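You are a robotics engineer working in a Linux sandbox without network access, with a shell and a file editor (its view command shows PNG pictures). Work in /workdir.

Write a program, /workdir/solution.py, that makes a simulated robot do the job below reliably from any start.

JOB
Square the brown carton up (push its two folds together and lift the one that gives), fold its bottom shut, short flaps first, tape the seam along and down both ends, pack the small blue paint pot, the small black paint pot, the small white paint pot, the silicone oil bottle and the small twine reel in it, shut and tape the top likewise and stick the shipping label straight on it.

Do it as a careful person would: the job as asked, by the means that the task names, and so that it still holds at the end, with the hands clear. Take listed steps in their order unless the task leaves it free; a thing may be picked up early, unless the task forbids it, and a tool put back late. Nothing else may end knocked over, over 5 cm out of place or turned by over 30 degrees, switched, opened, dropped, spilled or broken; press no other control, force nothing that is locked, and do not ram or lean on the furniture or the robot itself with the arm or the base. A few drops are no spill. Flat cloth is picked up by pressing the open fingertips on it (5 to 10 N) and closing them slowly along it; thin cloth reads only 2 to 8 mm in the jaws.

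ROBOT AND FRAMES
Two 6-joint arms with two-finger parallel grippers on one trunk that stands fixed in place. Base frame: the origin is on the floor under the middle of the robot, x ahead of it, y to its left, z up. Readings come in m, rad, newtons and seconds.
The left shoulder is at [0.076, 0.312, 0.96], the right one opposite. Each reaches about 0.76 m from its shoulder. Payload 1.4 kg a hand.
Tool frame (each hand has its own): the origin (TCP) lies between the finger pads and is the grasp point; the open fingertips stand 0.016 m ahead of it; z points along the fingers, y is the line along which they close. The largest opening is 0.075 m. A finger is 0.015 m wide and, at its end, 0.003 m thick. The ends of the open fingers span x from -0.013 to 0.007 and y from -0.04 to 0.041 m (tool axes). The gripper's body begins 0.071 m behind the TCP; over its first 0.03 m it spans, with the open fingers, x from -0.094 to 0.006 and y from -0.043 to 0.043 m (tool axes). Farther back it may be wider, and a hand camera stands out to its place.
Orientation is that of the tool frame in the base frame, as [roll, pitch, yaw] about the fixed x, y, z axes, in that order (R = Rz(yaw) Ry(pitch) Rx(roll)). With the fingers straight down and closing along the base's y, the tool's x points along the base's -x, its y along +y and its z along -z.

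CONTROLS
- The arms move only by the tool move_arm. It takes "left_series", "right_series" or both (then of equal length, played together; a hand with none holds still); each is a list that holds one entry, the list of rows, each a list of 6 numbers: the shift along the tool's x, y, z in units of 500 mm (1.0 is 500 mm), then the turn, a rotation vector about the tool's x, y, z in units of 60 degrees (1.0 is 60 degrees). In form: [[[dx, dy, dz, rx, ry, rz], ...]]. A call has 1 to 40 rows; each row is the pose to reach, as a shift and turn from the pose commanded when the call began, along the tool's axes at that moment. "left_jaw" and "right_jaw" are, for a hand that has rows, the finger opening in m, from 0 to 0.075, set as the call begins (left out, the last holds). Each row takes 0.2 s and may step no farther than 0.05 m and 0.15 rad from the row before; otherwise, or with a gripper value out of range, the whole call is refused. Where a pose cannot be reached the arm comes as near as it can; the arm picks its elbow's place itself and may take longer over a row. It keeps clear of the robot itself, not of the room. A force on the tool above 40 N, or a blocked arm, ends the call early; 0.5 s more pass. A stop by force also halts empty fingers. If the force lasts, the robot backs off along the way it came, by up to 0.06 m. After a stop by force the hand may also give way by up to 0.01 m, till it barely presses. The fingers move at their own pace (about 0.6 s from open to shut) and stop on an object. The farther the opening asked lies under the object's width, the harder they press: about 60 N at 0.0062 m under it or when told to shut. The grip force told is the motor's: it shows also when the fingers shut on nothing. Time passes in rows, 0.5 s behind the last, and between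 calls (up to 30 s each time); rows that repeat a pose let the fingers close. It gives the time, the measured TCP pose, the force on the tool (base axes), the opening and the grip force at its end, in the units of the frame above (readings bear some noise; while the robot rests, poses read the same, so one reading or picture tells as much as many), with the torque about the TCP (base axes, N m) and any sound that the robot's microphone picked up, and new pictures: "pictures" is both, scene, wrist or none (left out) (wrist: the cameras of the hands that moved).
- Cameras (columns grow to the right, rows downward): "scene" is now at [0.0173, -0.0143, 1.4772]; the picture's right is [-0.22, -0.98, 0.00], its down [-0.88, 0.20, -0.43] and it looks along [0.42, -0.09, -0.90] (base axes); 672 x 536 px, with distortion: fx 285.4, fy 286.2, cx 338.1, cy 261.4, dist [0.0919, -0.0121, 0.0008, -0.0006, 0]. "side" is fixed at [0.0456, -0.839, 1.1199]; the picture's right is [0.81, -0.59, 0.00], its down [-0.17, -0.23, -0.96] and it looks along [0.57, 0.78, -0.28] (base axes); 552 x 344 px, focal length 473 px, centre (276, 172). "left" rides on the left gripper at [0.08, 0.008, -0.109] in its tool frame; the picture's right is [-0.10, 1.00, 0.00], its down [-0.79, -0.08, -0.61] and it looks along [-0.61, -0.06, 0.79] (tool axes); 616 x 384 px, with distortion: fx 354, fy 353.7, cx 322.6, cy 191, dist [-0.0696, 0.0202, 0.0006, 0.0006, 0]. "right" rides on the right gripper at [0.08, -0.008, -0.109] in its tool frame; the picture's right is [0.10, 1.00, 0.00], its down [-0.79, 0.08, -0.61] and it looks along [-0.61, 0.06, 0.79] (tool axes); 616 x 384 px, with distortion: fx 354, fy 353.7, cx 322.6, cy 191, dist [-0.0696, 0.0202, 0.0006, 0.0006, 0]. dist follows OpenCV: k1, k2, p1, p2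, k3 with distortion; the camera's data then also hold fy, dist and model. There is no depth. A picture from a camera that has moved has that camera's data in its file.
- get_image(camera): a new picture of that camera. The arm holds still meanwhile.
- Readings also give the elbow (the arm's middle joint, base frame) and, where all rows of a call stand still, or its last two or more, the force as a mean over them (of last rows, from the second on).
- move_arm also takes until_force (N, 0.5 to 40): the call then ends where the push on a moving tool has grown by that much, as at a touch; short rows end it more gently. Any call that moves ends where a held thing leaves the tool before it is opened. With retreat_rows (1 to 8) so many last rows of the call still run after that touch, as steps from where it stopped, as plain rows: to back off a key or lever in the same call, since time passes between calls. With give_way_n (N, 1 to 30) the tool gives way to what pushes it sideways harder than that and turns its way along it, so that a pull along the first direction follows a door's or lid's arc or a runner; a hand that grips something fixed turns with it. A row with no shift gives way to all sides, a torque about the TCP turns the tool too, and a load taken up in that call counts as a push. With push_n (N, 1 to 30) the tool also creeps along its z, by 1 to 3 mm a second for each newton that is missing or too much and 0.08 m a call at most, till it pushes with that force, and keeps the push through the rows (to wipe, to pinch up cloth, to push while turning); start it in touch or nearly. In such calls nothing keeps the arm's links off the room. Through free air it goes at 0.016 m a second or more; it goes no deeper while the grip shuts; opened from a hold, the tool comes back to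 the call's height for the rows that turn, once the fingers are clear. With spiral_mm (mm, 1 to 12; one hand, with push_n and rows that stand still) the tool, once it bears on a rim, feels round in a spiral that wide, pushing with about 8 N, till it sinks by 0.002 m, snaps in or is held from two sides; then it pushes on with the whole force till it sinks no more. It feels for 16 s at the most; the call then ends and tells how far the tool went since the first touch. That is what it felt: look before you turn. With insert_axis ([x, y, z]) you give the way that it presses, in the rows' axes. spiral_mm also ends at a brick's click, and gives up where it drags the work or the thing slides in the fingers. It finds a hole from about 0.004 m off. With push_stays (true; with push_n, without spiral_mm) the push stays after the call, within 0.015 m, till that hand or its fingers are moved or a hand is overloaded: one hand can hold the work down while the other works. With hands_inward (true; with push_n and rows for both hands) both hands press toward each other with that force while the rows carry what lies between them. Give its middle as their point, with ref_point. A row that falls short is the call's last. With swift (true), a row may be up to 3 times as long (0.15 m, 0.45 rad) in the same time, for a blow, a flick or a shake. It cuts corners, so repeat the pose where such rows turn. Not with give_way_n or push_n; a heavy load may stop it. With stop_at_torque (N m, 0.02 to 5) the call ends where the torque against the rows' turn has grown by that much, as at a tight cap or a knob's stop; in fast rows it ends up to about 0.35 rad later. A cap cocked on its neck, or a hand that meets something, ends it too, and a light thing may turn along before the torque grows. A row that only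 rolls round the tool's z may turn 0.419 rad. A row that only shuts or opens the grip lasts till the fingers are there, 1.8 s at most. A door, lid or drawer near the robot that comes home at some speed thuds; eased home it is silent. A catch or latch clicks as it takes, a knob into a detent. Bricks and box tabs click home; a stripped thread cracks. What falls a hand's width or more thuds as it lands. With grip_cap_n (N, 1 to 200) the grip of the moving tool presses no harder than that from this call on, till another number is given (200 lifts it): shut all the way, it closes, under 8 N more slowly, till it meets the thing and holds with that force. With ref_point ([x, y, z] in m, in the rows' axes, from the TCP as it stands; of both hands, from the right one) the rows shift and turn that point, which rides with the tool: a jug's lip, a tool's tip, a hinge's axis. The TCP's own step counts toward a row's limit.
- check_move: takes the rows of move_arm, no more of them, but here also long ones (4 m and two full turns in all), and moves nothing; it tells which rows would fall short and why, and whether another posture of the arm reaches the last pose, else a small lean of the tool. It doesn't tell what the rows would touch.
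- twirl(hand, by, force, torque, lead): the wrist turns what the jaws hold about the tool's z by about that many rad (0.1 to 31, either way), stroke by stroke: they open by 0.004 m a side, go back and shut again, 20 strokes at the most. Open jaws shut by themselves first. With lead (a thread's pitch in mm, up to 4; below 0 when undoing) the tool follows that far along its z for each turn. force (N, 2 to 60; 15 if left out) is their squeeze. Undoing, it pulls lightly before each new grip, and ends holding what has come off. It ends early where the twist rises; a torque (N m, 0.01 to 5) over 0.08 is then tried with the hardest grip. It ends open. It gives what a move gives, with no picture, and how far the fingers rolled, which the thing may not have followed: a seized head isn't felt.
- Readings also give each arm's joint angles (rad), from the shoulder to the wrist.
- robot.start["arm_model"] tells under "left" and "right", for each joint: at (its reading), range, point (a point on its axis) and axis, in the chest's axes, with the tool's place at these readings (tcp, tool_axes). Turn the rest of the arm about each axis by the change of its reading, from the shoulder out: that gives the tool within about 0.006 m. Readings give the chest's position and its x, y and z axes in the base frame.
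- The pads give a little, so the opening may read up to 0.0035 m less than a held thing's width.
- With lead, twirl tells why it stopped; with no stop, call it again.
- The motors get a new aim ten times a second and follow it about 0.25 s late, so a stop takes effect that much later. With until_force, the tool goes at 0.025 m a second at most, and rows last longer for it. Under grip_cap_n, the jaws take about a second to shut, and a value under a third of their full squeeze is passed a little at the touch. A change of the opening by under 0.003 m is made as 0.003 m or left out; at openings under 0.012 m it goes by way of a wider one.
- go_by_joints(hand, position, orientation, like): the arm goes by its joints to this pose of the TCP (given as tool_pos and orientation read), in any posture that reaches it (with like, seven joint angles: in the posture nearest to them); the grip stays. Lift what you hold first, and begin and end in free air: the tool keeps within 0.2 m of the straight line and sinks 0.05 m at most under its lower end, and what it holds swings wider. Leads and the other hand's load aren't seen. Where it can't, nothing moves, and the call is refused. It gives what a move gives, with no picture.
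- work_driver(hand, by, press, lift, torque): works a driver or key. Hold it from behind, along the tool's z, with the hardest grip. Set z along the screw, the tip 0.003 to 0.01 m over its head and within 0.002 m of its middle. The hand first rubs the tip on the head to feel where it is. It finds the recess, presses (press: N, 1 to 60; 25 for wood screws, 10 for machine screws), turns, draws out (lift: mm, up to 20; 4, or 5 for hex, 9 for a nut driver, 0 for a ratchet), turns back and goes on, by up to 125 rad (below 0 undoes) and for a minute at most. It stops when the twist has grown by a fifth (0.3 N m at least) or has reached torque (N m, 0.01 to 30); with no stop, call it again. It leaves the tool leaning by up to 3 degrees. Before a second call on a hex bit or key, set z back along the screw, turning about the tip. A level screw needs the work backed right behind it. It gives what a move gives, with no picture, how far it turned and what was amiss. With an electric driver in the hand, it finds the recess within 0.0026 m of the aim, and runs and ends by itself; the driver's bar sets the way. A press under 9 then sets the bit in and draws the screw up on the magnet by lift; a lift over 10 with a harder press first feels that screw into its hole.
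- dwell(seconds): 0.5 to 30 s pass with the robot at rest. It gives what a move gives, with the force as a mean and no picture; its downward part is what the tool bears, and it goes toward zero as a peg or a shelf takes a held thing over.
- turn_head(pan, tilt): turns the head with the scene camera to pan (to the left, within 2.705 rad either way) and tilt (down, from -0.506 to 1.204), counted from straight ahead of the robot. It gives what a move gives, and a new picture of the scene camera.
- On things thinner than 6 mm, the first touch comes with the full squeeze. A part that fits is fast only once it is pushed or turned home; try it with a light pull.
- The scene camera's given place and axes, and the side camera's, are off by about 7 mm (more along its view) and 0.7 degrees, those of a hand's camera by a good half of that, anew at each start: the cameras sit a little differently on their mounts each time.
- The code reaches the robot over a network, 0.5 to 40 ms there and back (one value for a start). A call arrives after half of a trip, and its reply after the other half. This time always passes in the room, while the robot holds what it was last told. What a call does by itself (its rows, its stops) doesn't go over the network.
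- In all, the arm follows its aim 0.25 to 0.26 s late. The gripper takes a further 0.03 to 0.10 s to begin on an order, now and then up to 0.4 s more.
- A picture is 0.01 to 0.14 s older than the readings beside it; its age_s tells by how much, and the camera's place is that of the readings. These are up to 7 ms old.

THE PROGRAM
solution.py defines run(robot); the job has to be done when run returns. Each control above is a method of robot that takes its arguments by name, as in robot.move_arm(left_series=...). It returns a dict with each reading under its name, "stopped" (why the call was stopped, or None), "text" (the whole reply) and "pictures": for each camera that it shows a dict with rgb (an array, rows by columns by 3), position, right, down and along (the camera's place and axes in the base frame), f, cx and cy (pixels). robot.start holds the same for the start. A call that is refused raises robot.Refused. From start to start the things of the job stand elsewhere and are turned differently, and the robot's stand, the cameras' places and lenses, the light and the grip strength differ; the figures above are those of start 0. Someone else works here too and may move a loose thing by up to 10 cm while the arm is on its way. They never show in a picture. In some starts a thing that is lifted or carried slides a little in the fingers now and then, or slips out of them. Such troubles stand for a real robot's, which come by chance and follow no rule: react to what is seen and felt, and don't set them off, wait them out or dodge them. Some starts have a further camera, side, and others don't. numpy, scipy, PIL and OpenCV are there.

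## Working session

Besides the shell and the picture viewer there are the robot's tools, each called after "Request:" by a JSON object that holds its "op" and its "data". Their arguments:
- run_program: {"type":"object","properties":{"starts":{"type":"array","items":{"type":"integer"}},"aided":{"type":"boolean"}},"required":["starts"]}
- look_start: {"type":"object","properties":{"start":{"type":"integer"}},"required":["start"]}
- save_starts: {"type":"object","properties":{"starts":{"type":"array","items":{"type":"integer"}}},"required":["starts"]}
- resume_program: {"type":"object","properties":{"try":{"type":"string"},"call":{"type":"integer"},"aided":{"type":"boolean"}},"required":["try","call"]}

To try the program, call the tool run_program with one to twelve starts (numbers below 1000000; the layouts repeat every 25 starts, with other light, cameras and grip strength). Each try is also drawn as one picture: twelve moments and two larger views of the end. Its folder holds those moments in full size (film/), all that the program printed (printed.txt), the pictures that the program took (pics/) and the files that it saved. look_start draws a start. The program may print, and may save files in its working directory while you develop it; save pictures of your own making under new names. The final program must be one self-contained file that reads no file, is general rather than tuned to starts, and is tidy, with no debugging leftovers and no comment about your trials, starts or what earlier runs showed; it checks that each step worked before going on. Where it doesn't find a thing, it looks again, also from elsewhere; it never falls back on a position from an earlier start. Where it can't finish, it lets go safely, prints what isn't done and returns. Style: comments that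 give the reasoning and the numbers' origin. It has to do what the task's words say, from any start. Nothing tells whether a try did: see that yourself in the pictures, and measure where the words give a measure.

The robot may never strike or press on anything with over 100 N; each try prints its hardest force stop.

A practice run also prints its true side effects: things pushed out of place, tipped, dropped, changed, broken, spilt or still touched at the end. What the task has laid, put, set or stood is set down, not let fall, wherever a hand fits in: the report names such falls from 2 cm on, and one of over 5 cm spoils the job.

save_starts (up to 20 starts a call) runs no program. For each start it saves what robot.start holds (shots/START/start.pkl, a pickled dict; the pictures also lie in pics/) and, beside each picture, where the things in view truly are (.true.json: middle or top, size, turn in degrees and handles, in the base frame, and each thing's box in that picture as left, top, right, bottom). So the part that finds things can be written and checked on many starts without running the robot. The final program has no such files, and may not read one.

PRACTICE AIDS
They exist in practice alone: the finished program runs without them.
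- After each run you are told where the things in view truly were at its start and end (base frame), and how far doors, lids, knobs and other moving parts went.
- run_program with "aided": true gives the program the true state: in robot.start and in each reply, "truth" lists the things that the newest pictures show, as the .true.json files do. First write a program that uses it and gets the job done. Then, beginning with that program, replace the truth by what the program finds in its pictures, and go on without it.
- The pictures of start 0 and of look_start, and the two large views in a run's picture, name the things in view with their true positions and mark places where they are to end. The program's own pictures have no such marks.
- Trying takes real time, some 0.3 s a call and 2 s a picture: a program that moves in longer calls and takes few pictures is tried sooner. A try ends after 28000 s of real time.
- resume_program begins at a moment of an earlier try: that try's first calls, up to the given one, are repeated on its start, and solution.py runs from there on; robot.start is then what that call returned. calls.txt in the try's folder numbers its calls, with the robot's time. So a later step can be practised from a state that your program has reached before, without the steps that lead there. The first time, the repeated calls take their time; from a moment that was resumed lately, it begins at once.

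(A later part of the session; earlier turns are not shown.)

Request:
{"op": "run_program", "data": {"starts": [144,127,148,149,141,138,129,146,128,134,145,142], "aided": true}}

```text
start 144: the program ran to its end; ended at 1671 s after 1007 calls; force stops 0; side effects: none; picture: runs/138_start144/film.png
truly, at the start (base frame, m): brown carton middle [0.449, -0.279, 0.742], turned -85.0 degrees; small blue paint pot middle [0.306, -0.103, 0.776], turned 74.0 degrees; brown carton inside top [0.405, -0.283, 0.821], turned -85.0 degrees; small black paint pot middle [0.317, -0.025, 0.776], turned 82.0 degrees; small white paint pot middle [0.328, 0.052, 0.776], turned 90.0 degrees; silicone oil bottle middle [0.39, -0.081, 0.783], turned 82.0 degrees; small twine reel middle [0.403, 0.008, 0.772], turned -98.0 degrees; shipping label middle [0.551, -0.015, 0.815], turned -75.0 degrees; brown carton left bottom flap middle [0.361, -0.26, 0.748], turned to 0.0 degrees (shut 90.0, open 0.0); brown carton front bottom flap middle [0.36, -0.288, 0.742], turned to 0.0 degrees (shut 90.0, open 0.0); brown carton back bottom flap middle [0.374, -0.442, 0.751], turned to 0.0 degrees (shut 90.0, open 0.0); brown carton left wall middle [0.447, -0.252, 0.748], turned to 2.0 degrees (shut 90.0, open 0.0); brown carton right bottom flap middle [0.381, -0.469, 0.744], turned to -0.0 degrees (shut 90.0, open 0.0); brown carton back wall middle [0.464, -0.433, 0.751], turned to 178.0 degrees (shut 90.0, open 0.0); brown carton right wall middle [0.467, -0.461, 0.744], turned to 2.0 degrees (shut 90.0, open 0.0); brown carton left top flap middle [0.533, -0.243, 0.748], turned to 0.0 degrees (shut 90.0, open 0.0)
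truly, at the end (base frame, m): brown carton middle [0.479, -0.285, 0.792], turned -81.0 degrees; small blue paint pot middle [0.347, -0.236, 0.777], turned -96.0 degrees; brown carton inside top [0.401, -0.297, 0.748], turned -81.0 degrees; small black paint pot middle [0.437, -0.22, 0.777], turned -90.0 degrees; small white paint pot middle [0.36, -0.303, 0.773], turned -89.0 degrees; silicone oil bottle middle [0.411, -0.263, 0.784], turned -59.0 degrees; small twine reel middle [0.448, -0.289, 0.769], turned 75.0 degrees; shipping label middle [0.372, -0.302, 0.845], turned -170.0 degrees
truly, parts that move: brown carton left bottom flap turns from 90 (shut) to 0 (open) degrees: 0 at the start, 0 to 170.3 on the way, 89.7 at the end; brown carton front bottom flap turns from 90 (shut) to 0 (open) degrees: 0 at the start, -8.9 to 90.5 on the way, 90 at the end; brown carton back bottom flap turns from 90 (shut) to 0 (open) degrees: 0 at the start, -26.1 to 90.5 on the way, 90 at the end; brown carton left wall turns from 90 (shut) to 0 (open) degrees: 2 at the start, 2 to 94.8 on the way, 87.9 at the end; brown carton right bottom flap turns from 90 (shut) to 0 (open) degrees: -0 at the start, -0 to 167.9 on the way, 91.9 at the end; brown carton back wall turns from 90 (shut) to 0 (open) degrees: 178 at the start, 45 to 178 on the way, 92.1 at the end; brown carton right wall turns from 90 (shut) to 0 (open) degrees: 2 at the start, 2 to 135 on the way, 87.9 at the end; brown carton left top flap turns from 90 (shut) to 0 (open) degrees: 0 at the start, -4.5 to 98.9 on the way, 89.9 at the end

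start 127: the program ran to its end; ended at 1792 s after 1093 calls; force stops 0; side effects: none; picture: runs/138_start127/film.png
truly, at the start (base frame, m): brown carton middle [0.496, -0.286, 0.742], turned -90.0 degrees; small blue paint pot middle [0.5, 0.083, 0.776], turned -101.0 degrees; brown carton inside top [0.452, -0.286, 0.821], turned -90.0 degrees; small black paint pot middle [0.496, 0.005, 0.776], turned -93.0 degrees; small white paint pot middle [0.492, -0.073, 0.776], turned -85.0 degrees; silicone oil bottle middle [0.418, 0.054, 0.783], turned -93.0 degrees; small twine reel middle [0.414, -0.036, 0.772], turned 87.0 degrees; shipping label middle [0.636, -0.068, 0.815], turned -88.0 degrees; brown carton left bottom flap middle [0.41, -0.258, 0.748], turned to 0.0 degrees (shut 90.0, open 0.0); brown carton front bottom flap middle [0.406, -0.286, 0.742], turned to 0.0 degrees (shut 90.0, open 0.0); brown carton left wall middle [0.496, -0.259, 0.748], turned to 2.0 degrees (shut 90.0, open 0.0); brown carton back bottom flap middle [0.405, -0.441, 0.751], turned to 0.0 degrees (shut 90.0, open 0.0); brown carton right bottom flap middle [0.409, -0.468, 0.744], turned to -0.0 degrees (shut 90.0, open 0.0); brown carton left top flap middle [0.582, -0.259, 0.748], turned to 0.0 degrees (shut 90.0, open 0.0); brown carton back wall middle [0.495, -0.441, 0.751], turned to 178.0 degrees (shut 90.0, open 0.0); brown carton front top flap middle [0.586, -0.287, 0.742], turned to 0.0 degrees (shut 90.0, open 0.0)
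truly, at the end (base frame, m): brown carton middle [0.505, -0.289, 0.792], turned -95.0 degrees; small blue paint pot middle [0.386, -0.199, 0.777], turned 19.0 degrees; brown carton inside top [0.426, -0.282, 0.748], turned -95.0 degrees; small black paint pot middle [0.462, -0.204, 0.777], turned 40.0 degrees; small white paint pot middle [0.373, -0.275, 0.773], turned 54.0 degrees; silicone oil bottle middle [0.436, -0.237, 0.784], turned 35.0 degrees; small twine reel middle [0.457, -0.284, 0.769], turned -70.0 degrees; shipping label middle [0.409, -0.29, 0.845], turned 176.0 degrees
truly, parts that move: brown carton left bottom flap turns from 90 (shut) to 0 (open) degrees: 0 at the start, 0 to 172 on the way, 89.7 at the end; brown carton front bottom flap turns from 90 (shut) to 0 (open) degrees: 0 at the start, -5.1 to 90.7 on the way, 90 at the end; brown carton left wall turns from 90 (shut) to 0 (open) degrees: 2 at the start, 2 to 91.1 on the way, 88.4 at the end; brown carton back bottom flap turns from 90 (shut) to 0 (open) degrees: 0 at the start, -34.2 to 90.6 on the way, 90 at the end; brown carton right bottom flap turns from 90 (shut) to 0 (open) degrees: -0 at the start, -5.4 to 170.8 on the way, 94.3 at the end; brown carton left top flap turns from 90 (shut) to 0 (open) degrees: 0 at the start, -1.3 to 102.8 on the way, 90 at the end; brown carton back wall turns from 90 (shut) to 0 (open) degrees: 178 at the start, 45 to 178 on the way, 91.6 at the end; brown carton front top flap turns from 90 (shut) to 0 (open) degrees: 0 at the start, -5.1 to 90.4 on the way, 90.1 at the end

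start 148: the program ran to its end; ended at 2276 s after 1037 calls; force stops 0; side effects: none; picture: runs/138_start148/film.png
truly, at the start (base frame, m): brown carton middle [0.525, -0.172, 0.742], turned -90.0 degrees; small blue paint pot middle [0.512, 0.173, 0.776], turned -98.0 degrees; brown carton inside top [0.48, -0.172, 0.821], turned -90.0 degrees; small black paint pot middle [0.512, 0.095, 0.776], turned -90.0 degrees; small white paint pot middle [0.512, 0.017, 0.776], turned -82.0 degrees; silicone oil bottle middle [0.432, 0.14, 0.783], turned -90.0 degrees; small twine reel middle [0.432, 0.05, 0.772], turned 90.0 degrees; shipping label middle [0.639, 0.09, 0.815], turned -90.0 degrees; brown carton left bottom flap middle [0.439, -0.144, 0.748], turned to 0.0 degrees (shut 90.0, open 0.0); brown carton front bottom flap middle [0.435, -0.172, 0.742], turned to 0.0 degrees (shut 90.0, open 0.0); brown carton back bottom flap middle [0.435, -0.327, 0.751], turned to 0.0 degrees (shut 90.0, open 0.0); brown carton left wall middle [0.525, -0.144, 0.748], turned to 2.0 degrees (shut 90.0, open 0.0); brown carton right bottom flap middle [0.439, -0.354, 0.744], turned to -0.0 degrees (shut 90.0, open 0.0); brown carton back wall middle [0.525, -0.327, 0.751], turned to 178.0 degrees (shut 90.0, open 0.0); brown carton right wall middle [0.525, -0.355, 0.744], turned to 2.0 degrees (shut 90.0, open 0.0); order board middle [0.47, 0.095, 0.743], turned -90.0 degrees
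truly, at the end (base frame, m): brown carton middle [0.525, -0.224, 0.792], turned -93.0 degrees; small blue paint pot middle [0.407, -0.147, 0.777], turned 35.0 degrees; brown carton inside top [0.446, -0.22, 0.748], turned -93.0 degrees; small black paint pot middle [0.49, -0.148, 0.777], turned 88.0 degrees; small white paint pot middle [0.412, -0.219, 0.773], turned 30.0 degrees; silicone oil bottle middle [0.467, -0.18, 0.784], turned 22.0 degrees; small twine reel middle [0.486, -0.219, 0.769], turned -152.0 degrees; shipping label middle [0.639, 0.09, 0.815], turned -90.0 degrees; red tape gun middle [0.353, -0.734, 0.769], turned 11.0 degrees
truly, parts that move: brown carton left bottom flap turns from 90 (shut) to 0 (open) degrees: 0 at the start, 0 to 172 on the way, 89.7 at the end; brown carton front bottom flap turns from 90 (shut) to 0 (open) degrees: 0 at the start, -4.9 to 90.5 on the way, 90 at the end; brown carton back bottom flap turns from 90 (shut) to 0 (open) degrees: 0 at the start, -24.7 to 90.5 on the way, 90 at the end; brown carton left wall turns from 90 (shut) to 0 (open) degrees: 2 at the start, 2 to 94.4 on the way, 87.5 at the end; brown carton right bottom flap turns from 90 (shut) to 0 (open) degrees: -0 at the start, -0.4 to 172 on the way, 93.9 at the end; brown carton back wall turns from 90 (shut) to 0 (open) degrees: 178 at the start, 45 to 178 on the way, 92.5 at the end; brown carton right wall turns from 90 (shut) to 0 (open) degrees: 2 at the start, 2 to 135 on the way, 87.5 at the end; brown carton left top flap turns from 90 (shut) to 0 (open) degrees: 0 at the start, 0 to 102.5 on the way, 89.8 at the end

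start 149: the program ran to its end; ended at 1750 s after 1065 calls; force stops 0; side effects: none; picture: runs/138_start149/film.png
truly, at the start (base frame, m): brown carton middle [0.525, -0.172, 0.742], turned -90.0 degrees; small blue paint pot middle [0.512, 0.173, 0.776], turned -98.0 degrees; brown carton inside top [0.48, -0.172, 0.821], turned -90.0 degrees; small black paint pot middle [0.512, 0.095, 0.776], turned -90.0 degrees; small white paint pot middle [0.512, 0.017, 0.776], turned -82.0 degrees; silicone oil bottle middle [0.432, 0.14, 0.783], turned -90.0 degrees; small twine reel middle [0.432, 0.05, 0.772], turned 90.0 degrees; shipping label middle [0.639, 0.09, 0.815], turned -90.0 degrees; brown carton left bottom flap middle [0.439, -0.144, 0.748], turned to 0.0 degrees (shut 90.0, open 0.0); brown carton front bottom flap middle [0.435, -0.172, 0.742], turned to 0.0 degrees (shut 90.0, open 0.0); brown carton back bottom flap middle [0.435, -0.327, 0.751], turned to 0.0 degrees (shut 90.0, open 0.0); brown carton left wall middle [0.525, -0.144, 0.748], turned to 2.0 degrees (shut 90.0, open 0.0); brown carton right bottom flap middle [0.439, -0.354, 0.744], turned to -0.0 degrees (shut 90.0, open 0.0); brown carton back wall middle [0.525, -0.327, 0.751], turned to 178.0 degrees (shut 90.0, open 0.0); brown carton right wall middle [0.525, -0.355, 0.744], turned to 2.0 degrees (shut 90.0, open 0.0); order board middle [0.47, 0.095, 0.743], turned -90.0 degrees
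truly, at the end (base frame, m): brown carton middle [0.534, -0.229, 0.792], turned -94.0 degrees; small blue paint pot middle [0.415, -0.15, 0.777], turned 48.0 degrees; brown carton inside top [0.455, -0.223, 0.748], turned -94.0 degrees; small black paint pot middle [0.495, -0.152, 0.777], turned 98.0 degrees; small white paint pot middle [0.418, -0.226, 0.773], turned 44.0 degrees; silicone oil bottle middle [0.47, -0.181, 0.784], turned 11.0 degrees; small twine reel middle [0.495, -0.226, 0.769], turned -138.0 degrees; shipping label middle [0.431, -0.231, 0.845], turned 176.0 degrees
truly, parts that move: brown carton left bottom flap turns from 90 (shut) to 0 (open) degrees: 0 at the start, 0 to 170.2 on the way, 89.7 at the end; brown carton front bottom flap turns from 90 (shut) to 0 (open) degrees: 0 at the start, -6.4 to 90.5 on the way, 90 at the end; brown carton back bottom flap turns from 90 (shut) to 0 (open) degrees: 0 at the start, -28.6 to 90.5 on the way, 90 at the end; brown carton left wall turns from 90 (shut) to 0 (open) degrees: 2 at the start, 2 to 95.7 on the way, 87.5 at the end; brown carton right bottom flap turns from 90 (shut) to 0 (open) degrees: -0 at the start, -3.6 to 171.8 on the way, 94.2 at the end; brown carton back wall turns from 90 (shut) to 0 (open) degrees: 178 at the start, 45 to 178 on the way, 92.5 at the end; brown carton right wall turns from 90 (shut) to 0 (open) degrees: 2 at the start, 2 to 135 on the way, 87.5 at the end; brown carton left top flap turns from 90 (shut) to 0 (open) degrees: 0 at the start, 0 to 103.1 on the way, 89.9 at the end

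start 141: the program ran to its end; ended at 1819 s after 1110 calls; force stops 0; side effects: none; picture: runs/138_start141/film.png
truly, at the start (base frame, m): brown carton middle [0.457, -0.096, 0.742], turned -115.0 degrees; small blue paint pot middle [0.394, 0.25, 0.776], turned -89.0 degrees; brown carton inside top [0.417, -0.078, 0.821], turned -115.0 degrees; small black paint pot middle [0.406, 0.173, 0.776], turned -81.0 degrees; small white paint pot middle [0.419, 0.096, 0.776], turned -73.0 degrees; silicone oil bottle middle [0.32, 0.205, 0.783], turned -81.0 degrees; small twine reel middle [0.335, 0.116, 0.772], turned 99.0 degrees; shipping label middle [0.549, 0.112, 0.815], turned -85.0 degrees; brown carton front bottom flap middle [0.376, -0.058, 0.742], turned to 0.0 degrees (shut 90.0, open 0.0); brown carton left bottom flap middle [0.391, -0.035, 0.748], turned to 0.0 degrees (shut 90.0, open 0.0); order board middle [0.365, 0.167, 0.743], turned -81.0 degrees; brown carton back bottom flap middle [0.311, -0.199, 0.751], turned to 0.0 degrees (shut 90.0, open 0.0); brown carton right bottom flap middle [0.302, -0.226, 0.744], turned to -0.0 degrees (shut 90.0, open 0.0); brown carton left wall middle [0.469, -0.071, 0.748], turned to 2.0 degrees (shut 90.0, open 0.0); brown carton back wall middle [0.392, -0.237, 0.751], turned to 178.0 degrees (shut 90.0, open 0.0); brown carton right wall middle [0.381, -0.262, 0.744], turned to 2.0 degrees (shut 90.0, open 0.0)
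truly, at the end (base frame, m): small blue paint pot middle [0.42, -0.15, 0.777], turned 26.0 degrees; brown carton inside top [0.464, -0.227, 0.748], turned -90.0 degrees; small black paint pot middle [0.518, -0.145, 0.777], turned 29.0 degrees; small white paint pot middle [0.417, -0.225, 0.773], turned 30.0 degrees; silicone oil bottle middle [0.485, -0.181, 0.784], turned 25.0 degrees; small twine reel middle [0.505, -0.223, 0.769], turned -135.0 degrees; shipping label middle [0.445, -0.232, 0.845], turned -180.0 degrees
truly, parts that move: brown carton front bottom flap turns from 90 (shut) to 0 (open) degrees: 0 at the start, -6.8 to 90.5 on the way, 90 at the end; brown carton left bottom flap turns from 90 (shut) to 0 (open) degrees: 0 at the start, 0 to 169.4 on the way, 89.7 at the end; brown carton back bottom flap turns from 90 (shut) to 0 (open) degrees: 0 at the start, -33.9 to 90.5 on the way, 90 at the end; brown carton right bottom flap turns from 90 (shut) to 0 (open) degrees: -0 at the start, -0 to 169.9 on the way, 91.1 at the end; brown carton left wall turns from 90 (shut) to 0 (open) degrees: 2 at the start, 2 to 135 on the way, 87.8 at the end; brown carton back wall turns from 90 (shut) to 0 (open) degrees: 178 at the start, 45 to 178 on the way, 92.2 at the end; brown carton right wall turns from 90 (shut) to 0 (open) degrees: 2 at the start, 2 to 135 on the way, 87.8 at the end; brown carton left top flap turns from 90 (shut) to 0 (open) degrees: 0 at the start, -0.3 to 98.9 on the way, 89.9 at the end

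start 138: the program ran to its end; ended at 658 s after 407 calls; force stops 0; side effects: none; picture: runs/138_start138/film.png
truly, at the start (base frame, m): brown carton middle [0.408, -0.153, 0.742], turned -74.0 degrees; small blue paint pot middle [0.433, 0.242, 0.776], turned -91.0 degrees; brown carton inside top [0.365, -0.165, 0.821], turned -74.0 degrees; small black paint pot middle [0.443, 0.165, 0.776], turned -83.0 degrees; small white paint pot middle [0.453, 0.087, 0.776], turned -75.0 degrees; silicone oil bottle middle [0.358, 0.199, 0.783], turned -83.0 degrees; small twine reel middle [0.37, 0.11, 0.772], turned 97.0 degrees; shipping label middle [0.566, 0.128, 0.815], turned -100.0 degrees; brown carton left bottom flap middle [0.318, -0.15, 0.748], turned to 0.0 degrees (shut 90.0, open 0.0); brown carton front bottom flap middle [0.322, -0.177, 0.742], turned to 0.0 degrees (shut 90.0, open 0.0); brown carton left wall middle [0.401, -0.126, 0.748], turned to 2.0 degrees (shut 90.0, open 0.0); brown carton back bottom flap middle [0.364, -0.326, 0.751], turned to 0.0 degrees (shut 90.0, open 0.0); brown carton left top flap middle [0.484, -0.103, 0.748], turned to 0.0 degrees (shut 90.0, open 0.0); brown carton front top flap middle [0.495, -0.128, 0.742], turned to 0.0 degrees (shut 90.0, open 0.0); brown carton back wall middle [0.451, -0.302, 0.751], turned to 178.0 degrees (shut 90.0, open 0.0); brown carton right bottom flap middle [0.375, -0.352, 0.744], turned to -0.0 degrees (shut 90.0, open 0.0)
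truly, at the end (base frame, m): brown carton middle [0.343, -0.223, 0.869], turned -95.0 degrees; small blue paint pot middle [0.433, 0.242, 0.776], turned -91.0 degrees; brown carton inside top [0.422, -0.229, 0.913], turned -95.0 degrees; small black paint pot middle [0.443, 0.165, 0.776], turned -83.0 degrees; small white paint pot middle [0.453, 0.087, 0.776], turned -75.0 degrees; silicone oil bottle middle [0.358, 0.199, 0.783], turned -83.0 degrees; small twine reel middle [0.37, 0.11, 0.772], turned 97.0 degrees; shipping label middle [0.566, 0.128, 0.815], turned -100.0 degrees; red tape gun middle [0.295, -0.734, 0.769], turned 0.0 degrees
truly, parts that move: brown carton left bottom flap turns from 90 (shut) to 0 (open) degrees: 0 at the start, 0 to 167.1 on the way, 98.1 at the end; brown carton front bottom flap turns from 90 (shut) to 0 (open) degrees: 0 at the start, -6.6 to 77.5 on the way, 42.3 at the end; brown carton left wall turns from 90 (shut) to 0 (open) degrees: 2 at the start, 2 to 135 on the way, 87.5 at the end; brown carton back bottom flap turns from 90 (shut) to 0 (open) degrees: 0 at the start, -24.3 to 69.2 on the way, 36.6 at the end; brown carton left top flap turns from 90 (shut) to 0 (open) degrees: 0 at the start, 0 to 0 on the way, 0 at the end; brown carton front top flap turns from 90 (shut) to 0 (open) degrees: 0 at the start, -1.7 to 2.2 on the way, 1.6 at the end; brown carton back wall turns from 90 (shut) to 0 (open) degrees: 178 at the start, 45 to 178 on the way, 92.5 at the end; brown carton right bottom flap turns from 90 (shut) to 0 (open) degrees: -0 at the start, -0 to 172 on the way, 98.1 at the end

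start 129: the program ran to its end; ended at 561 s after 350 calls; force stops 0; side effects: none; picture: runs/138_start129/film.png
truly, at the start (base frame, m): brown carton middle [0.462, -0.194, 0.742], turned -63.0 degrees; small blue paint pot middle [0.445, 0.182, 0.776], turned -81.0 degrees; brown carton inside top [0.423, -0.214, 0.821], turned -63.0 degrees; small black paint pot middle [0.468, 0.108, 0.776], turned -73.0 degrees; small white paint pot middle [0.492, 0.033, 0.776], turned -65.0 degrees; silicone oil bottle middle [0.379, 0.127, 0.783], turned -73.0 degrees; small twine reel middle [0.405, 0.041, 0.772], turned 107.0 degrees; shipping label middle [0.613, 0.079, 0.815], turned -84.0 degrees; brown carton left bottom flap middle [0.373, -0.209, 0.748], turned to 0.0 degrees (shut 90.0, open 0.0); brown carton front bottom flap middle [0.382, -0.235, 0.742], turned to 0.0 degrees (shut 90.0, open 0.0); brown carton left wall middle [0.45, -0.169, 0.748], turned to 2.0 degrees (shut 90.0, open 0.0); brown carton left top flap middle [0.526, -0.129, 0.748], turned to 0.0 degrees (shut 90.0, open 0.0); brown carton front top flap middle [0.542, -0.152, 0.742], turned to 0.0 degrees (shut 90.0, open 0.0); brown carton back bottom flap middle [0.454, -0.373, 0.751], turned to 0.0 degrees (shut 90.0, open 0.0); brown carton back wall middle [0.534, -0.331, 0.751], turned to 178.0 degrees (shut 90.0, open 0.0); brown carton right bottom flap middle [0.47, -0.395, 0.744], turned to -0.0 degrees (shut 90.0, open 0.0)
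truly, at the end (base frame, m): brown carton middle [0.339, -0.716, 0.16], turned 21.0 degrees; small blue paint pot middle [0.445, 0.182, 0.776], turned -81.0 degrees; small black paint pot middle [0.468, 0.108, 0.776], turned -73.0 degrees; small white paint pot middle [0.492, 0.033, 0.776], turned -65.0 degrees; silicone oil bottle middle [0.379, 0.127, 0.783], turned -73.0 degrees; small twine reel middle [0.405, 0.041, 0.772], turned 107.0 degrees; shipping label middle [0.613, 0.079, 0.815], turned -84.0 degrees; red tape gun middle [0.363, -0.712, 0.769], turned 17.0 degrees
truly, parts that move: brown carton left bottom flap turns from 90 (shut) to 0 (open) degrees: 0 at the start, 0 to 171.5 on the way, 98.2 at the end; brown carton front bottom flap turns from 90 (shut) to 0 (open) degrees: 0 at the start, -4.8 to 34.2 on the way, 15.2 at the end; brown carton left wall turns from 90 (shut) to 0 (open) degrees: 2 at the start, 2 to 95.1 on the way, 92.4 at the end; brown carton left top flap turns from 90 (shut) to 0 (open) degrees: 0 at the start, 0 to 0 on the way, 0 at the end; brown carton front top flap turns from 90 (shut) to 0 (open) degrees: 0 at the start, 0 to 1.9 on the way, 0.4 at the end; brown carton back bottom flap turns from 90 (shut) to 0 (open) degrees: 0 at the start, -29.2 to 40.6 on the way, 19.7 at the end; brown carton back wall turns from 90 (shut) to 0 (open) degrees: 178 at the start, 45 to 178 on the way, 92.5 at the end; brown carton right bottom flap turns from 90 (shut) to 0 (open) degrees: -0 at the start, -0.5 to 172 on the way, 99.6 at the end

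start 146: the program ran to its end; ended at 1759 s after 1069 calls; force stops 0; side effects: none; picture: runs/138_start146/film.png
truly, at the start (base frame, m): brown carton middle [0.48, -0.099, 0.742], turned -93.0 degrees; small blue paint pot middle [0.421, 0.317, 0.776], turned -82.0 degrees; brown carton inside top [0.436, -0.097, 0.821], turned -93.0 degrees; small black paint pot middle [0.442, 0.242, 0.776], turned -74.0 degrees; small white paint pot middle [0.464, 0.167, 0.776], turned -66.0 degrees; silicone oil bottle middle [0.353, 0.263, 0.783], turned -74.0 degrees; small twine reel middle [0.378, 0.176, 0.772], turned 106.0 degrees; shipping label middle [0.609, 0.171, 0.815], turned -64.0 degrees; brown carton left bottom flap middle [0.396, -0.068, 0.748], turned to 0.0 degrees (shut 90.0, open 0.0); brown carton front bottom flap middle [0.39, -0.095, 0.742], turned to 0.0 degrees (shut 90.0, open 0.0); order board middle [0.402, 0.23, 0.743], turned -74.0 degrees; brown carton left wall middle [0.482, -0.072, 0.748], turned to 2.0 degrees (shut 90.0, open 0.0); brown carton back bottom flap middle [0.384, -0.25, 0.751], turned to 0.0 degrees (shut 90.0, open 0.0); brown carton right bottom flap middle [0.386, -0.278, 0.744], turned to -0.0 degrees (shut 90.0, open 0.0); brown carton back wall middle [0.474, -0.254, 0.751], turned to 178.0 degrees (shut 90.0, open 0.0); brown carton left top flap middle [0.568, -0.076, 0.748], turned to 0.0 degrees (shut 90.0, open 0.0)
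truly, at the end (base frame, m): small blue paint pot middle [0.426, -0.14, 0.777], turned -33.0 degrees; brown carton inside top [0.461, -0.219, 0.748], turned -92.0 degrees; small black paint pot middle [0.496, -0.14, 0.777], turned 42.0 degrees; small white paint pot middle [0.413, -0.216, 0.773], turned 50.0 degrees; silicone oil bottle middle [0.474, -0.175, 0.784], turned 20.0 degrees; small twine reel middle [0.496, -0.216, 0.769], turned -154.0 degrees; shipping label middle [0.431, -0.222, 0.845], turned 178.0 degrees
truly, parts that move: brown carton left bottom flap turns from 90 (shut) to 0 (open) degrees: 0 at the start, 0 to 171.4 on the way, 89.7 at the end; brown carton front bottom flap turns from 90 (shut) to 0 (open) degrees: 0 at the start, -6.6 to 90.8 on the way, 90 at the end; brown carton left wall turns from 90 (shut) to 0 (open) degrees: 2 at the start, 2 to 135 on the way, 88.9 at the end; brown carton back bottom flap turns from 90 (shut) to 0 (open) degrees: 0 at the start, -25.1 to 90.8 on the way, 90 at the end; brown carton right bottom flap turns from 90 (shut) to 0 (open) degrees: -0 at the start, -0 to 172 on the way, 95.1 at the end; brown carton back wall turns from 90 (shut) to 0 (open) degrees: 178 at the start, 45 to 178 on the way, 91.1 at the end; brown carton left top flap turns from 90 (shut) to 0 (open) degrees: 0 at the start, -0.7 to 102.8 on the way, 89.9 at the end; brown carton right wall turns from 90 (shut) to 0 (open) degrees: 2 at the start, 2 to 135 on the way, 88.9 at the end

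start 128: the program ran to its end; ended at 652 s after 350 calls; force stops 0; side effects: none; picture: runs/138_start128/film.png
truly, at the start (base frame, m): brown carton middle [0.37, -0.211, 0.742], turned -87.0 degrees; small blue paint pot middle [0.431, 0.11, 0.776], turned -114.0 degrees; brown carton inside top [0.326, -0.213, 0.821], turned -87.0 degrees; small black paint pot middle [0.41, 0.035, 0.776], turned -106.0 degrees; small white paint pot middle [0.389, -0.04, 0.776], turned -98.0 degrees; silicone oil bottle middle [0.345, 0.1, 0.783], turned -106.0 degrees; small twine reel middle [0.321, 0.013, 0.772], turned 74.0 degrees; shipping label middle [0.535, -0.023, 0.815], turned -99.0 degrees; brown carton left bottom flap middle [0.283, -0.188, 0.748], turned to 0.0 degrees (shut 90.0, open 0.0); brown carton front bottom flap middle [0.28, -0.216, 0.742], turned to 0.0 degrees (shut 90.0, open 0.0); brown carton left wall middle [0.369, -0.183, 0.748], turned to 2.0 degrees (shut 90.0, open 0.0); brown carton back bottom flap middle [0.289, -0.37, 0.751], turned to 0.0 degrees (shut 90.0, open 0.0); brown carton back wall middle [0.379, -0.365, 0.751], turned to 178.0 degrees (shut 90.0, open 0.0); brown carton right bottom flap middle [0.294, -0.398, 0.744], turned to -0.0 degrees (shut 90.0, open 0.0); brown carton right wall middle [0.38, -0.393, 0.744], turned to 2.0 degrees (shut 90.0, open 0.0); brown carton left top flap middle [0.455, -0.179, 0.748], turned to 0.0 degrees (shut 90.0, open 0.0)
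truly, at the end (base frame, m): brown carton middle [0.394, -0.19, 0.742], turned -87.0 degrees; small blue paint pot middle [0.431, 0.11, 0.776], turned -114.0 degrees; brown carton inside top [0.349, -0.192, 0.821], turned -87.0 degrees; small black paint pot middle [0.41, 0.035, 0.776], turned -106.0 degrees; small white paint pot middle [0.389, -0.04, 0.776], turned -98.0 degrees; silicone oil bottle middle [0.345, 0.1, 0.783], turned -106.0 degrees; small twine reel middle [0.321, 0.013, 0.772], turned 74.0 degrees; shipping label middle [0.535, -0.023, 0.815], turned -100.0 degrees; red tape gun middle [0.313, -0.734, 0.769], turned 0.0 degrees
truly, parts that move: brown carton left bottom flap turns from 90 (shut) to 0 (open) degrees: 0 at the start, 0 to 0.3 on the way, 0.3 at the end; brown carton front bottom flap turns from 90 (shut) to 0 (open) degrees: 0 at the start, 0 to 0.1 on the way, 0.1 at the end; brown carton left wall turns from 90 (shut) to 0 (open) degrees: 2 at the start, 2 to 2.1 on the way, 2 at the end; brown carton back bottom flap turns from 90 (shut) to 0 (open) degrees: 0 at the start, 0 to 0.4 on the way, 0.4 at the end; brown carton back wall turns from 90 (shut) to 0 (open) degrees: 178 at the start, 178 to 178 on the way, 178 at the end; brown carton right bottom flap turns from 90 (shut) to 0 (open) degrees: -0 at the start, -0 to 0.2 on the way, 0 at the end; brown carton right wall turns from 90 (shut) to 0 (open) degrees: 2 at the start, 2 to 2.1 on the way, 2 at the end; brown carton left top flap turns from 90 (shut) to 0 (open) degrees: 0 at the start, 0 to 0.3 on the way, 0.3 at the end

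start 134: the program ran to its end; ended at 1159 s after 435 calls; force stops 0; side effects: none; picture: runs/138_start134/film.png
truly, at the start (base frame, m): small blue paint pot middle [0.492, 0.117, 0.776], turned -97.0 degrees; brown carton inside top [0.446, -0.242, 0.821], turned -97.0 degrees; small black paint pot middle [0.493, 0.039, 0.776], turned -89.0 degrees; small white paint pot middle [0.495, -0.039, 0.776], turned -81.0 degrees; silicone oil bottle middle [0.412, 0.083, 0.783], turned -89.0 degrees; small twine reel middle [0.414, -0.007, 0.772], turned 91.0 degrees; shipping label middle [0.604, -0.026, 0.815], turned -94.0 degrees; brown carton left bottom flap middle [0.408, -0.209, 0.748], turned to 0.0 degrees (shut 90.0, open 0.0); brown carton front bottom flap middle [0.401, -0.236, 0.742], turned to 0.0 degrees (shut 90.0, open 0.0); brown carton back bottom flap middle [0.381, -0.389, 0.751], turned to 0.0 degrees (shut 90.0, open 0.0); brown carton left wall middle [0.494, -0.22, 0.748], turned to 2.0 degrees (shut 90.0, open 0.0); brown carton right bottom flap middle [0.381, -0.417, 0.744], turned to -0.0 degrees (shut 90.0, open 0.0); brown carton back wall middle [0.47, -0.401, 0.751], turned to 178.0 degrees (shut 90.0, open 0.0); brown carton right wall middle [0.467, -0.429, 0.744], turned to 2.0 degrees (shut 90.0, open 0.0); brown carton left top flap middle [0.579, -0.231, 0.748], turned to 0.0 degrees (shut 90.0, open 0.0); brown carton front top flap middle [0.58, -0.259, 0.742], turned to 0.0 degrees (shut 90.0, open 0.0)
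truly, at the end (base frame, m): brown carton middle [0.378, -0.232, 0.869], turned -87.0 degrees; small blue paint pot middle [0.492, 0.117, 0.776], turned -97.0 degrees; brown carton inside top [0.457, -0.228, 0.914], turned -87.0 degrees; small black paint pot middle [0.493, 0.039, 0.776], turned -89.0 degrees; small white paint pot middle [0.495, -0.039, 0.776], turned -81.0 degrees; silicone oil bottle middle [0.412, 0.083, 0.783], turned -89.0 degrees; small twine reel middle [0.414, -0.007, 0.772], turned 91.0 degrees; shipping label middle [0.604, -0.026, 0.815], turned -94.0 degrees
truly, parts that move: brown carton left bottom flap turns from 90 (shut) to 0 (open) degrees: 0 at the start, 0 to 168.9 on the way, 96.2 at the end; brown carton front bottom flap turns from 90 (shut) to 0 (open) degrees: 0 at the start, -5 to 90.5 on the way, 53.4 at the end; brown carton back bottom flap turns from 90 (shut) to 0 (open) degrees: 0 at the start, -26.1 to 90.5 on the way, 53.4 at the end; brown carton left wall turns from 90 (shut) to 0 (open) degrees: 2 at the start, 2 to 94.6 on the way, 87.5 at the end; brown carton right bottom flap turns from 90 (shut) to 0 (open) degrees: -0 at the start, -0.1 to 170.8 on the way, 97.8 at the end; brown carton back wall turns from 90 (shut) to 0 (open) degrees: 178 at the start, 45 to 178 on the way, 92.5 at the end; brown carton right wall turns from 90 (shut) to 0 (open) degrees: 2 at the start, 2 to 135 on the way, 87.5 at the end; brown carton left top flap turns from 90 (shut) to 0 (open) degrees: 0 at the start, 0 to 1.3 on the way, 0.7 at the end

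start 145: the program ran to its end; ended at 1870 s after 1128 calls; force stops 0; side effects: none; picture: runs/138_start145/film.png
truly, at the start (base frame, m): small blue paint pot middle [0.384, 0.133, 0.776], turned -89.0 degrees; brown carton inside top [0.433, -0.204, 0.821], turned -118.0 degrees; small black paint pot middle [0.396, 0.056, 0.776], turned -81.0 degrees; small white paint pot middle [0.408, -0.021, 0.776], turned -73.0 degrees; silicone oil bottle middle [0.31, 0.088, 0.783], turned -81.0 degrees; small twine reel middle [0.324, -0.001, 0.772], turned 99.0 degrees; shipping label middle [0.516, 0.001, 0.815], turned -87.0 degrees; brown carton left bottom flap middle [0.409, -0.16, 0.748], turned to 0.0 degrees (shut 90.0, open 0.0); brown carton front bottom flap middle [0.393, -0.183, 0.742], turned to 0.0 degrees (shut 90.0, open 0.0); brown carton back bottom flap middle [0.321, -0.32, 0.751], turned to 0.0 degrees (shut 90.0, open 0.0); brown carton right bottom flap middle [0.311, -0.346, 0.744], turned to -0.0 degrees (shut 90.0, open 0.0); brown carton left wall middle [0.485, -0.2, 0.748], turned to 2.0 degrees (shut 90.0, open 0.0); order board middle [0.354, 0.049, 0.743], turned -81.0 degrees; brown carton back wall middle [0.4, -0.362, 0.751], turned to 178.0 degrees (shut 90.0, open 0.0); brown carton right wall middle [0.387, -0.387, 0.744], turned to 2.0 degrees (shut 90.0, open 0.0); label feeder middle [0.542, 0.002, 0.777], turned -87.0 degrees
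truly, at the end (base frame, m): brown carton middle [0.529, -0.226, 0.792], turned -91.0 degrees; small blue paint pot middle [0.413, -0.153, 0.777], turned 26.0 degrees; brown carton inside top [0.45, -0.225, 0.748], turned -91.0 degrees; small black paint pot middle [0.493, -0.15, 0.777], turned 43.0 degrees; small white paint pot middle [0.413, -0.225, 0.773], turned 45.0 degrees; silicone oil bottle middle [0.465, -0.187, 0.784], turned 57.0 degrees; small twine reel middle [0.492, -0.225, 0.769], turned -63.0 degrees; shipping label middle [0.426, -0.227, 0.845], turned 180.0 degrees
truly, parts that move: brown carton left bottom flap turns from 90 (shut) to 0 (open) degrees: 0 at the start, 0 to 167.6 on the way, 89.7 at the end; brown carton front bottom flap turns from 90 (shut) to 0 (open) degrees: 0 at the start, -5.3 to 90.5 on the way, 90 at the end; brown carton back bottom flap turns from 90 (shut) to 0 (open) degrees: 0 at the start, -20.2 to 90.4 on the way, 90 at the end; brown carton right bottom flap turns from 90 (shut) to 0 (open) degrees: -0 at the start, -0.1 to 167.9 on the way, 89.7 at the end; brown carton left wall turns from 90 (shut) to 0 (open) degrees: 2 at the start, 2 to 96.1 on the way, 87.5 at the end; brown carton back wall turns from 90 (shut) to 0 (open) degrees: 178 at the start, 45 to 178 on the way, 92.5 at the end; brown carton right wall turns from 90 (shut) to 0 (open) degrees: 2 at the start, 2 to 135 on the way, 87.5 at the end; brown carton left top flap turns from 90 (shut) to 0 (open) degrees: 0 at the start, 0 to 99.9 on the way, 89.9 at the end

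start 142: the program ran to its end; ended at 1781 s after 1065 calls; force stops 0; side effects: none; picture: runs/138_start142/film.png
truly, at the start (base frame, m): brown carton middle [0.524, -0.232, 0.742], turned -87.0 degrees; small blue paint pot middle [0.447, -0.011, 0.776], turned 87.0 degrees; brown carton inside top [0.479, -0.235, 0.821], turned -87.0 degrees; small black paint pot middle [0.44, 0.066, 0.776], turned 95.0 degrees; small white paint pot middle [0.433, 0.144, 0.776], turned 103.0 degrees; silicone oil bottle middle [0.524, 0.029, 0.783], turned 95.0 degrees; small twine reel middle [0.516, 0.118, 0.772], turned -85.0 degrees; shipping label middle [0.666, 0.014, 0.815], turned -94.0 degrees; brown carton left bottom flap middle [0.436, -0.209, 0.748], turned to 0.0 degrees (shut 90.0, open 0.0); brown carton front bottom flap middle [0.434, -0.237, 0.742], turned to 0.0 degrees (shut 90.0, open 0.0); brown carton left wall middle [0.522, -0.205, 0.748], turned to 2.0 degrees (shut 90.0, open 0.0); brown carton back bottom flap middle [0.442, -0.392, 0.751], turned to 0.0 degrees (shut 90.0, open 0.0); brown carton right bottom flap middle [0.448, -0.419, 0.744], turned to -0.0 degrees (shut 90.0, open 0.0); brown carton back wall middle [0.532, -0.387, 0.751], turned to 178.0 degrees (shut 90.0, open 0.0); brown carton left top flap middle [0.609, -0.2, 0.748], turned to 0.0 degrees (shut 90.0, open 0.0); brown carton front top flap middle [0.614, -0.228, 0.742], turned to 0.0 degrees (shut 90.0, open 0.0)
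truly, at the end (base frame, m): small blue paint pot middle [0.434, -0.135, 0.777], turned -112.0 degrees; brown carton inside top [0.486, -0.212, 0.748], turned -91.0 degrees; small black paint pot middle [0.527, -0.136, 0.777], turned -120.0 degrees; small white paint pot middle [0.443, -0.21, 0.773], turned -134.0 degrees; silicone oil bottle middle [0.497, -0.174, 0.784], turned -150.0 degrees; small twine reel middle [0.515, -0.212, 0.769], turned 51.0 degrees; shipping label middle [0.481, -0.211, 0.845], turned 179.0 degrees
truly, parts that move: brown carton left bottom flap turns from 90 (shut) to 0 (open) degrees: 0 at the start, 0 to 169.8 on the way, 89.7 at the end; brown carton front bottom flap turns from 90 (shut) to 0 (open) degrees: 0 at the start, -4.5 to 90.5 on the way, 90 at the end; brown carton left wall turns from 90 (shut) to 0 (open) degrees: 2 at the start, 2 to 95.1 on the way, 87.6 at the end; brown carton back bottom flap turns from 90 (shut) to 0 (open) degrees: 0 at the start, -30.5 to 90.5 on the way, 90 at the end; brown carton right bottom flap turns from 90 (shut) to 0 (open) degrees: -0 at the start, -4.9 to 169.3 on the way, 92.4 at the end; brown carton back wall turns from 90 (shut) to 0 (open) degrees: 178 at the start, 45 to 178 on the way, 92.4 at the end; brown carton left top flap turns from 90 (shut) to 0 (open) degrees: 0 at the start, -0.4 to 102.1 on the way, 89.9 at the end; brown carton front top flap turns from 90 (shut) to 0 (open) degrees: 0 at the start, -4.9 to 90.5 on the way, 90.2 at the end
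```

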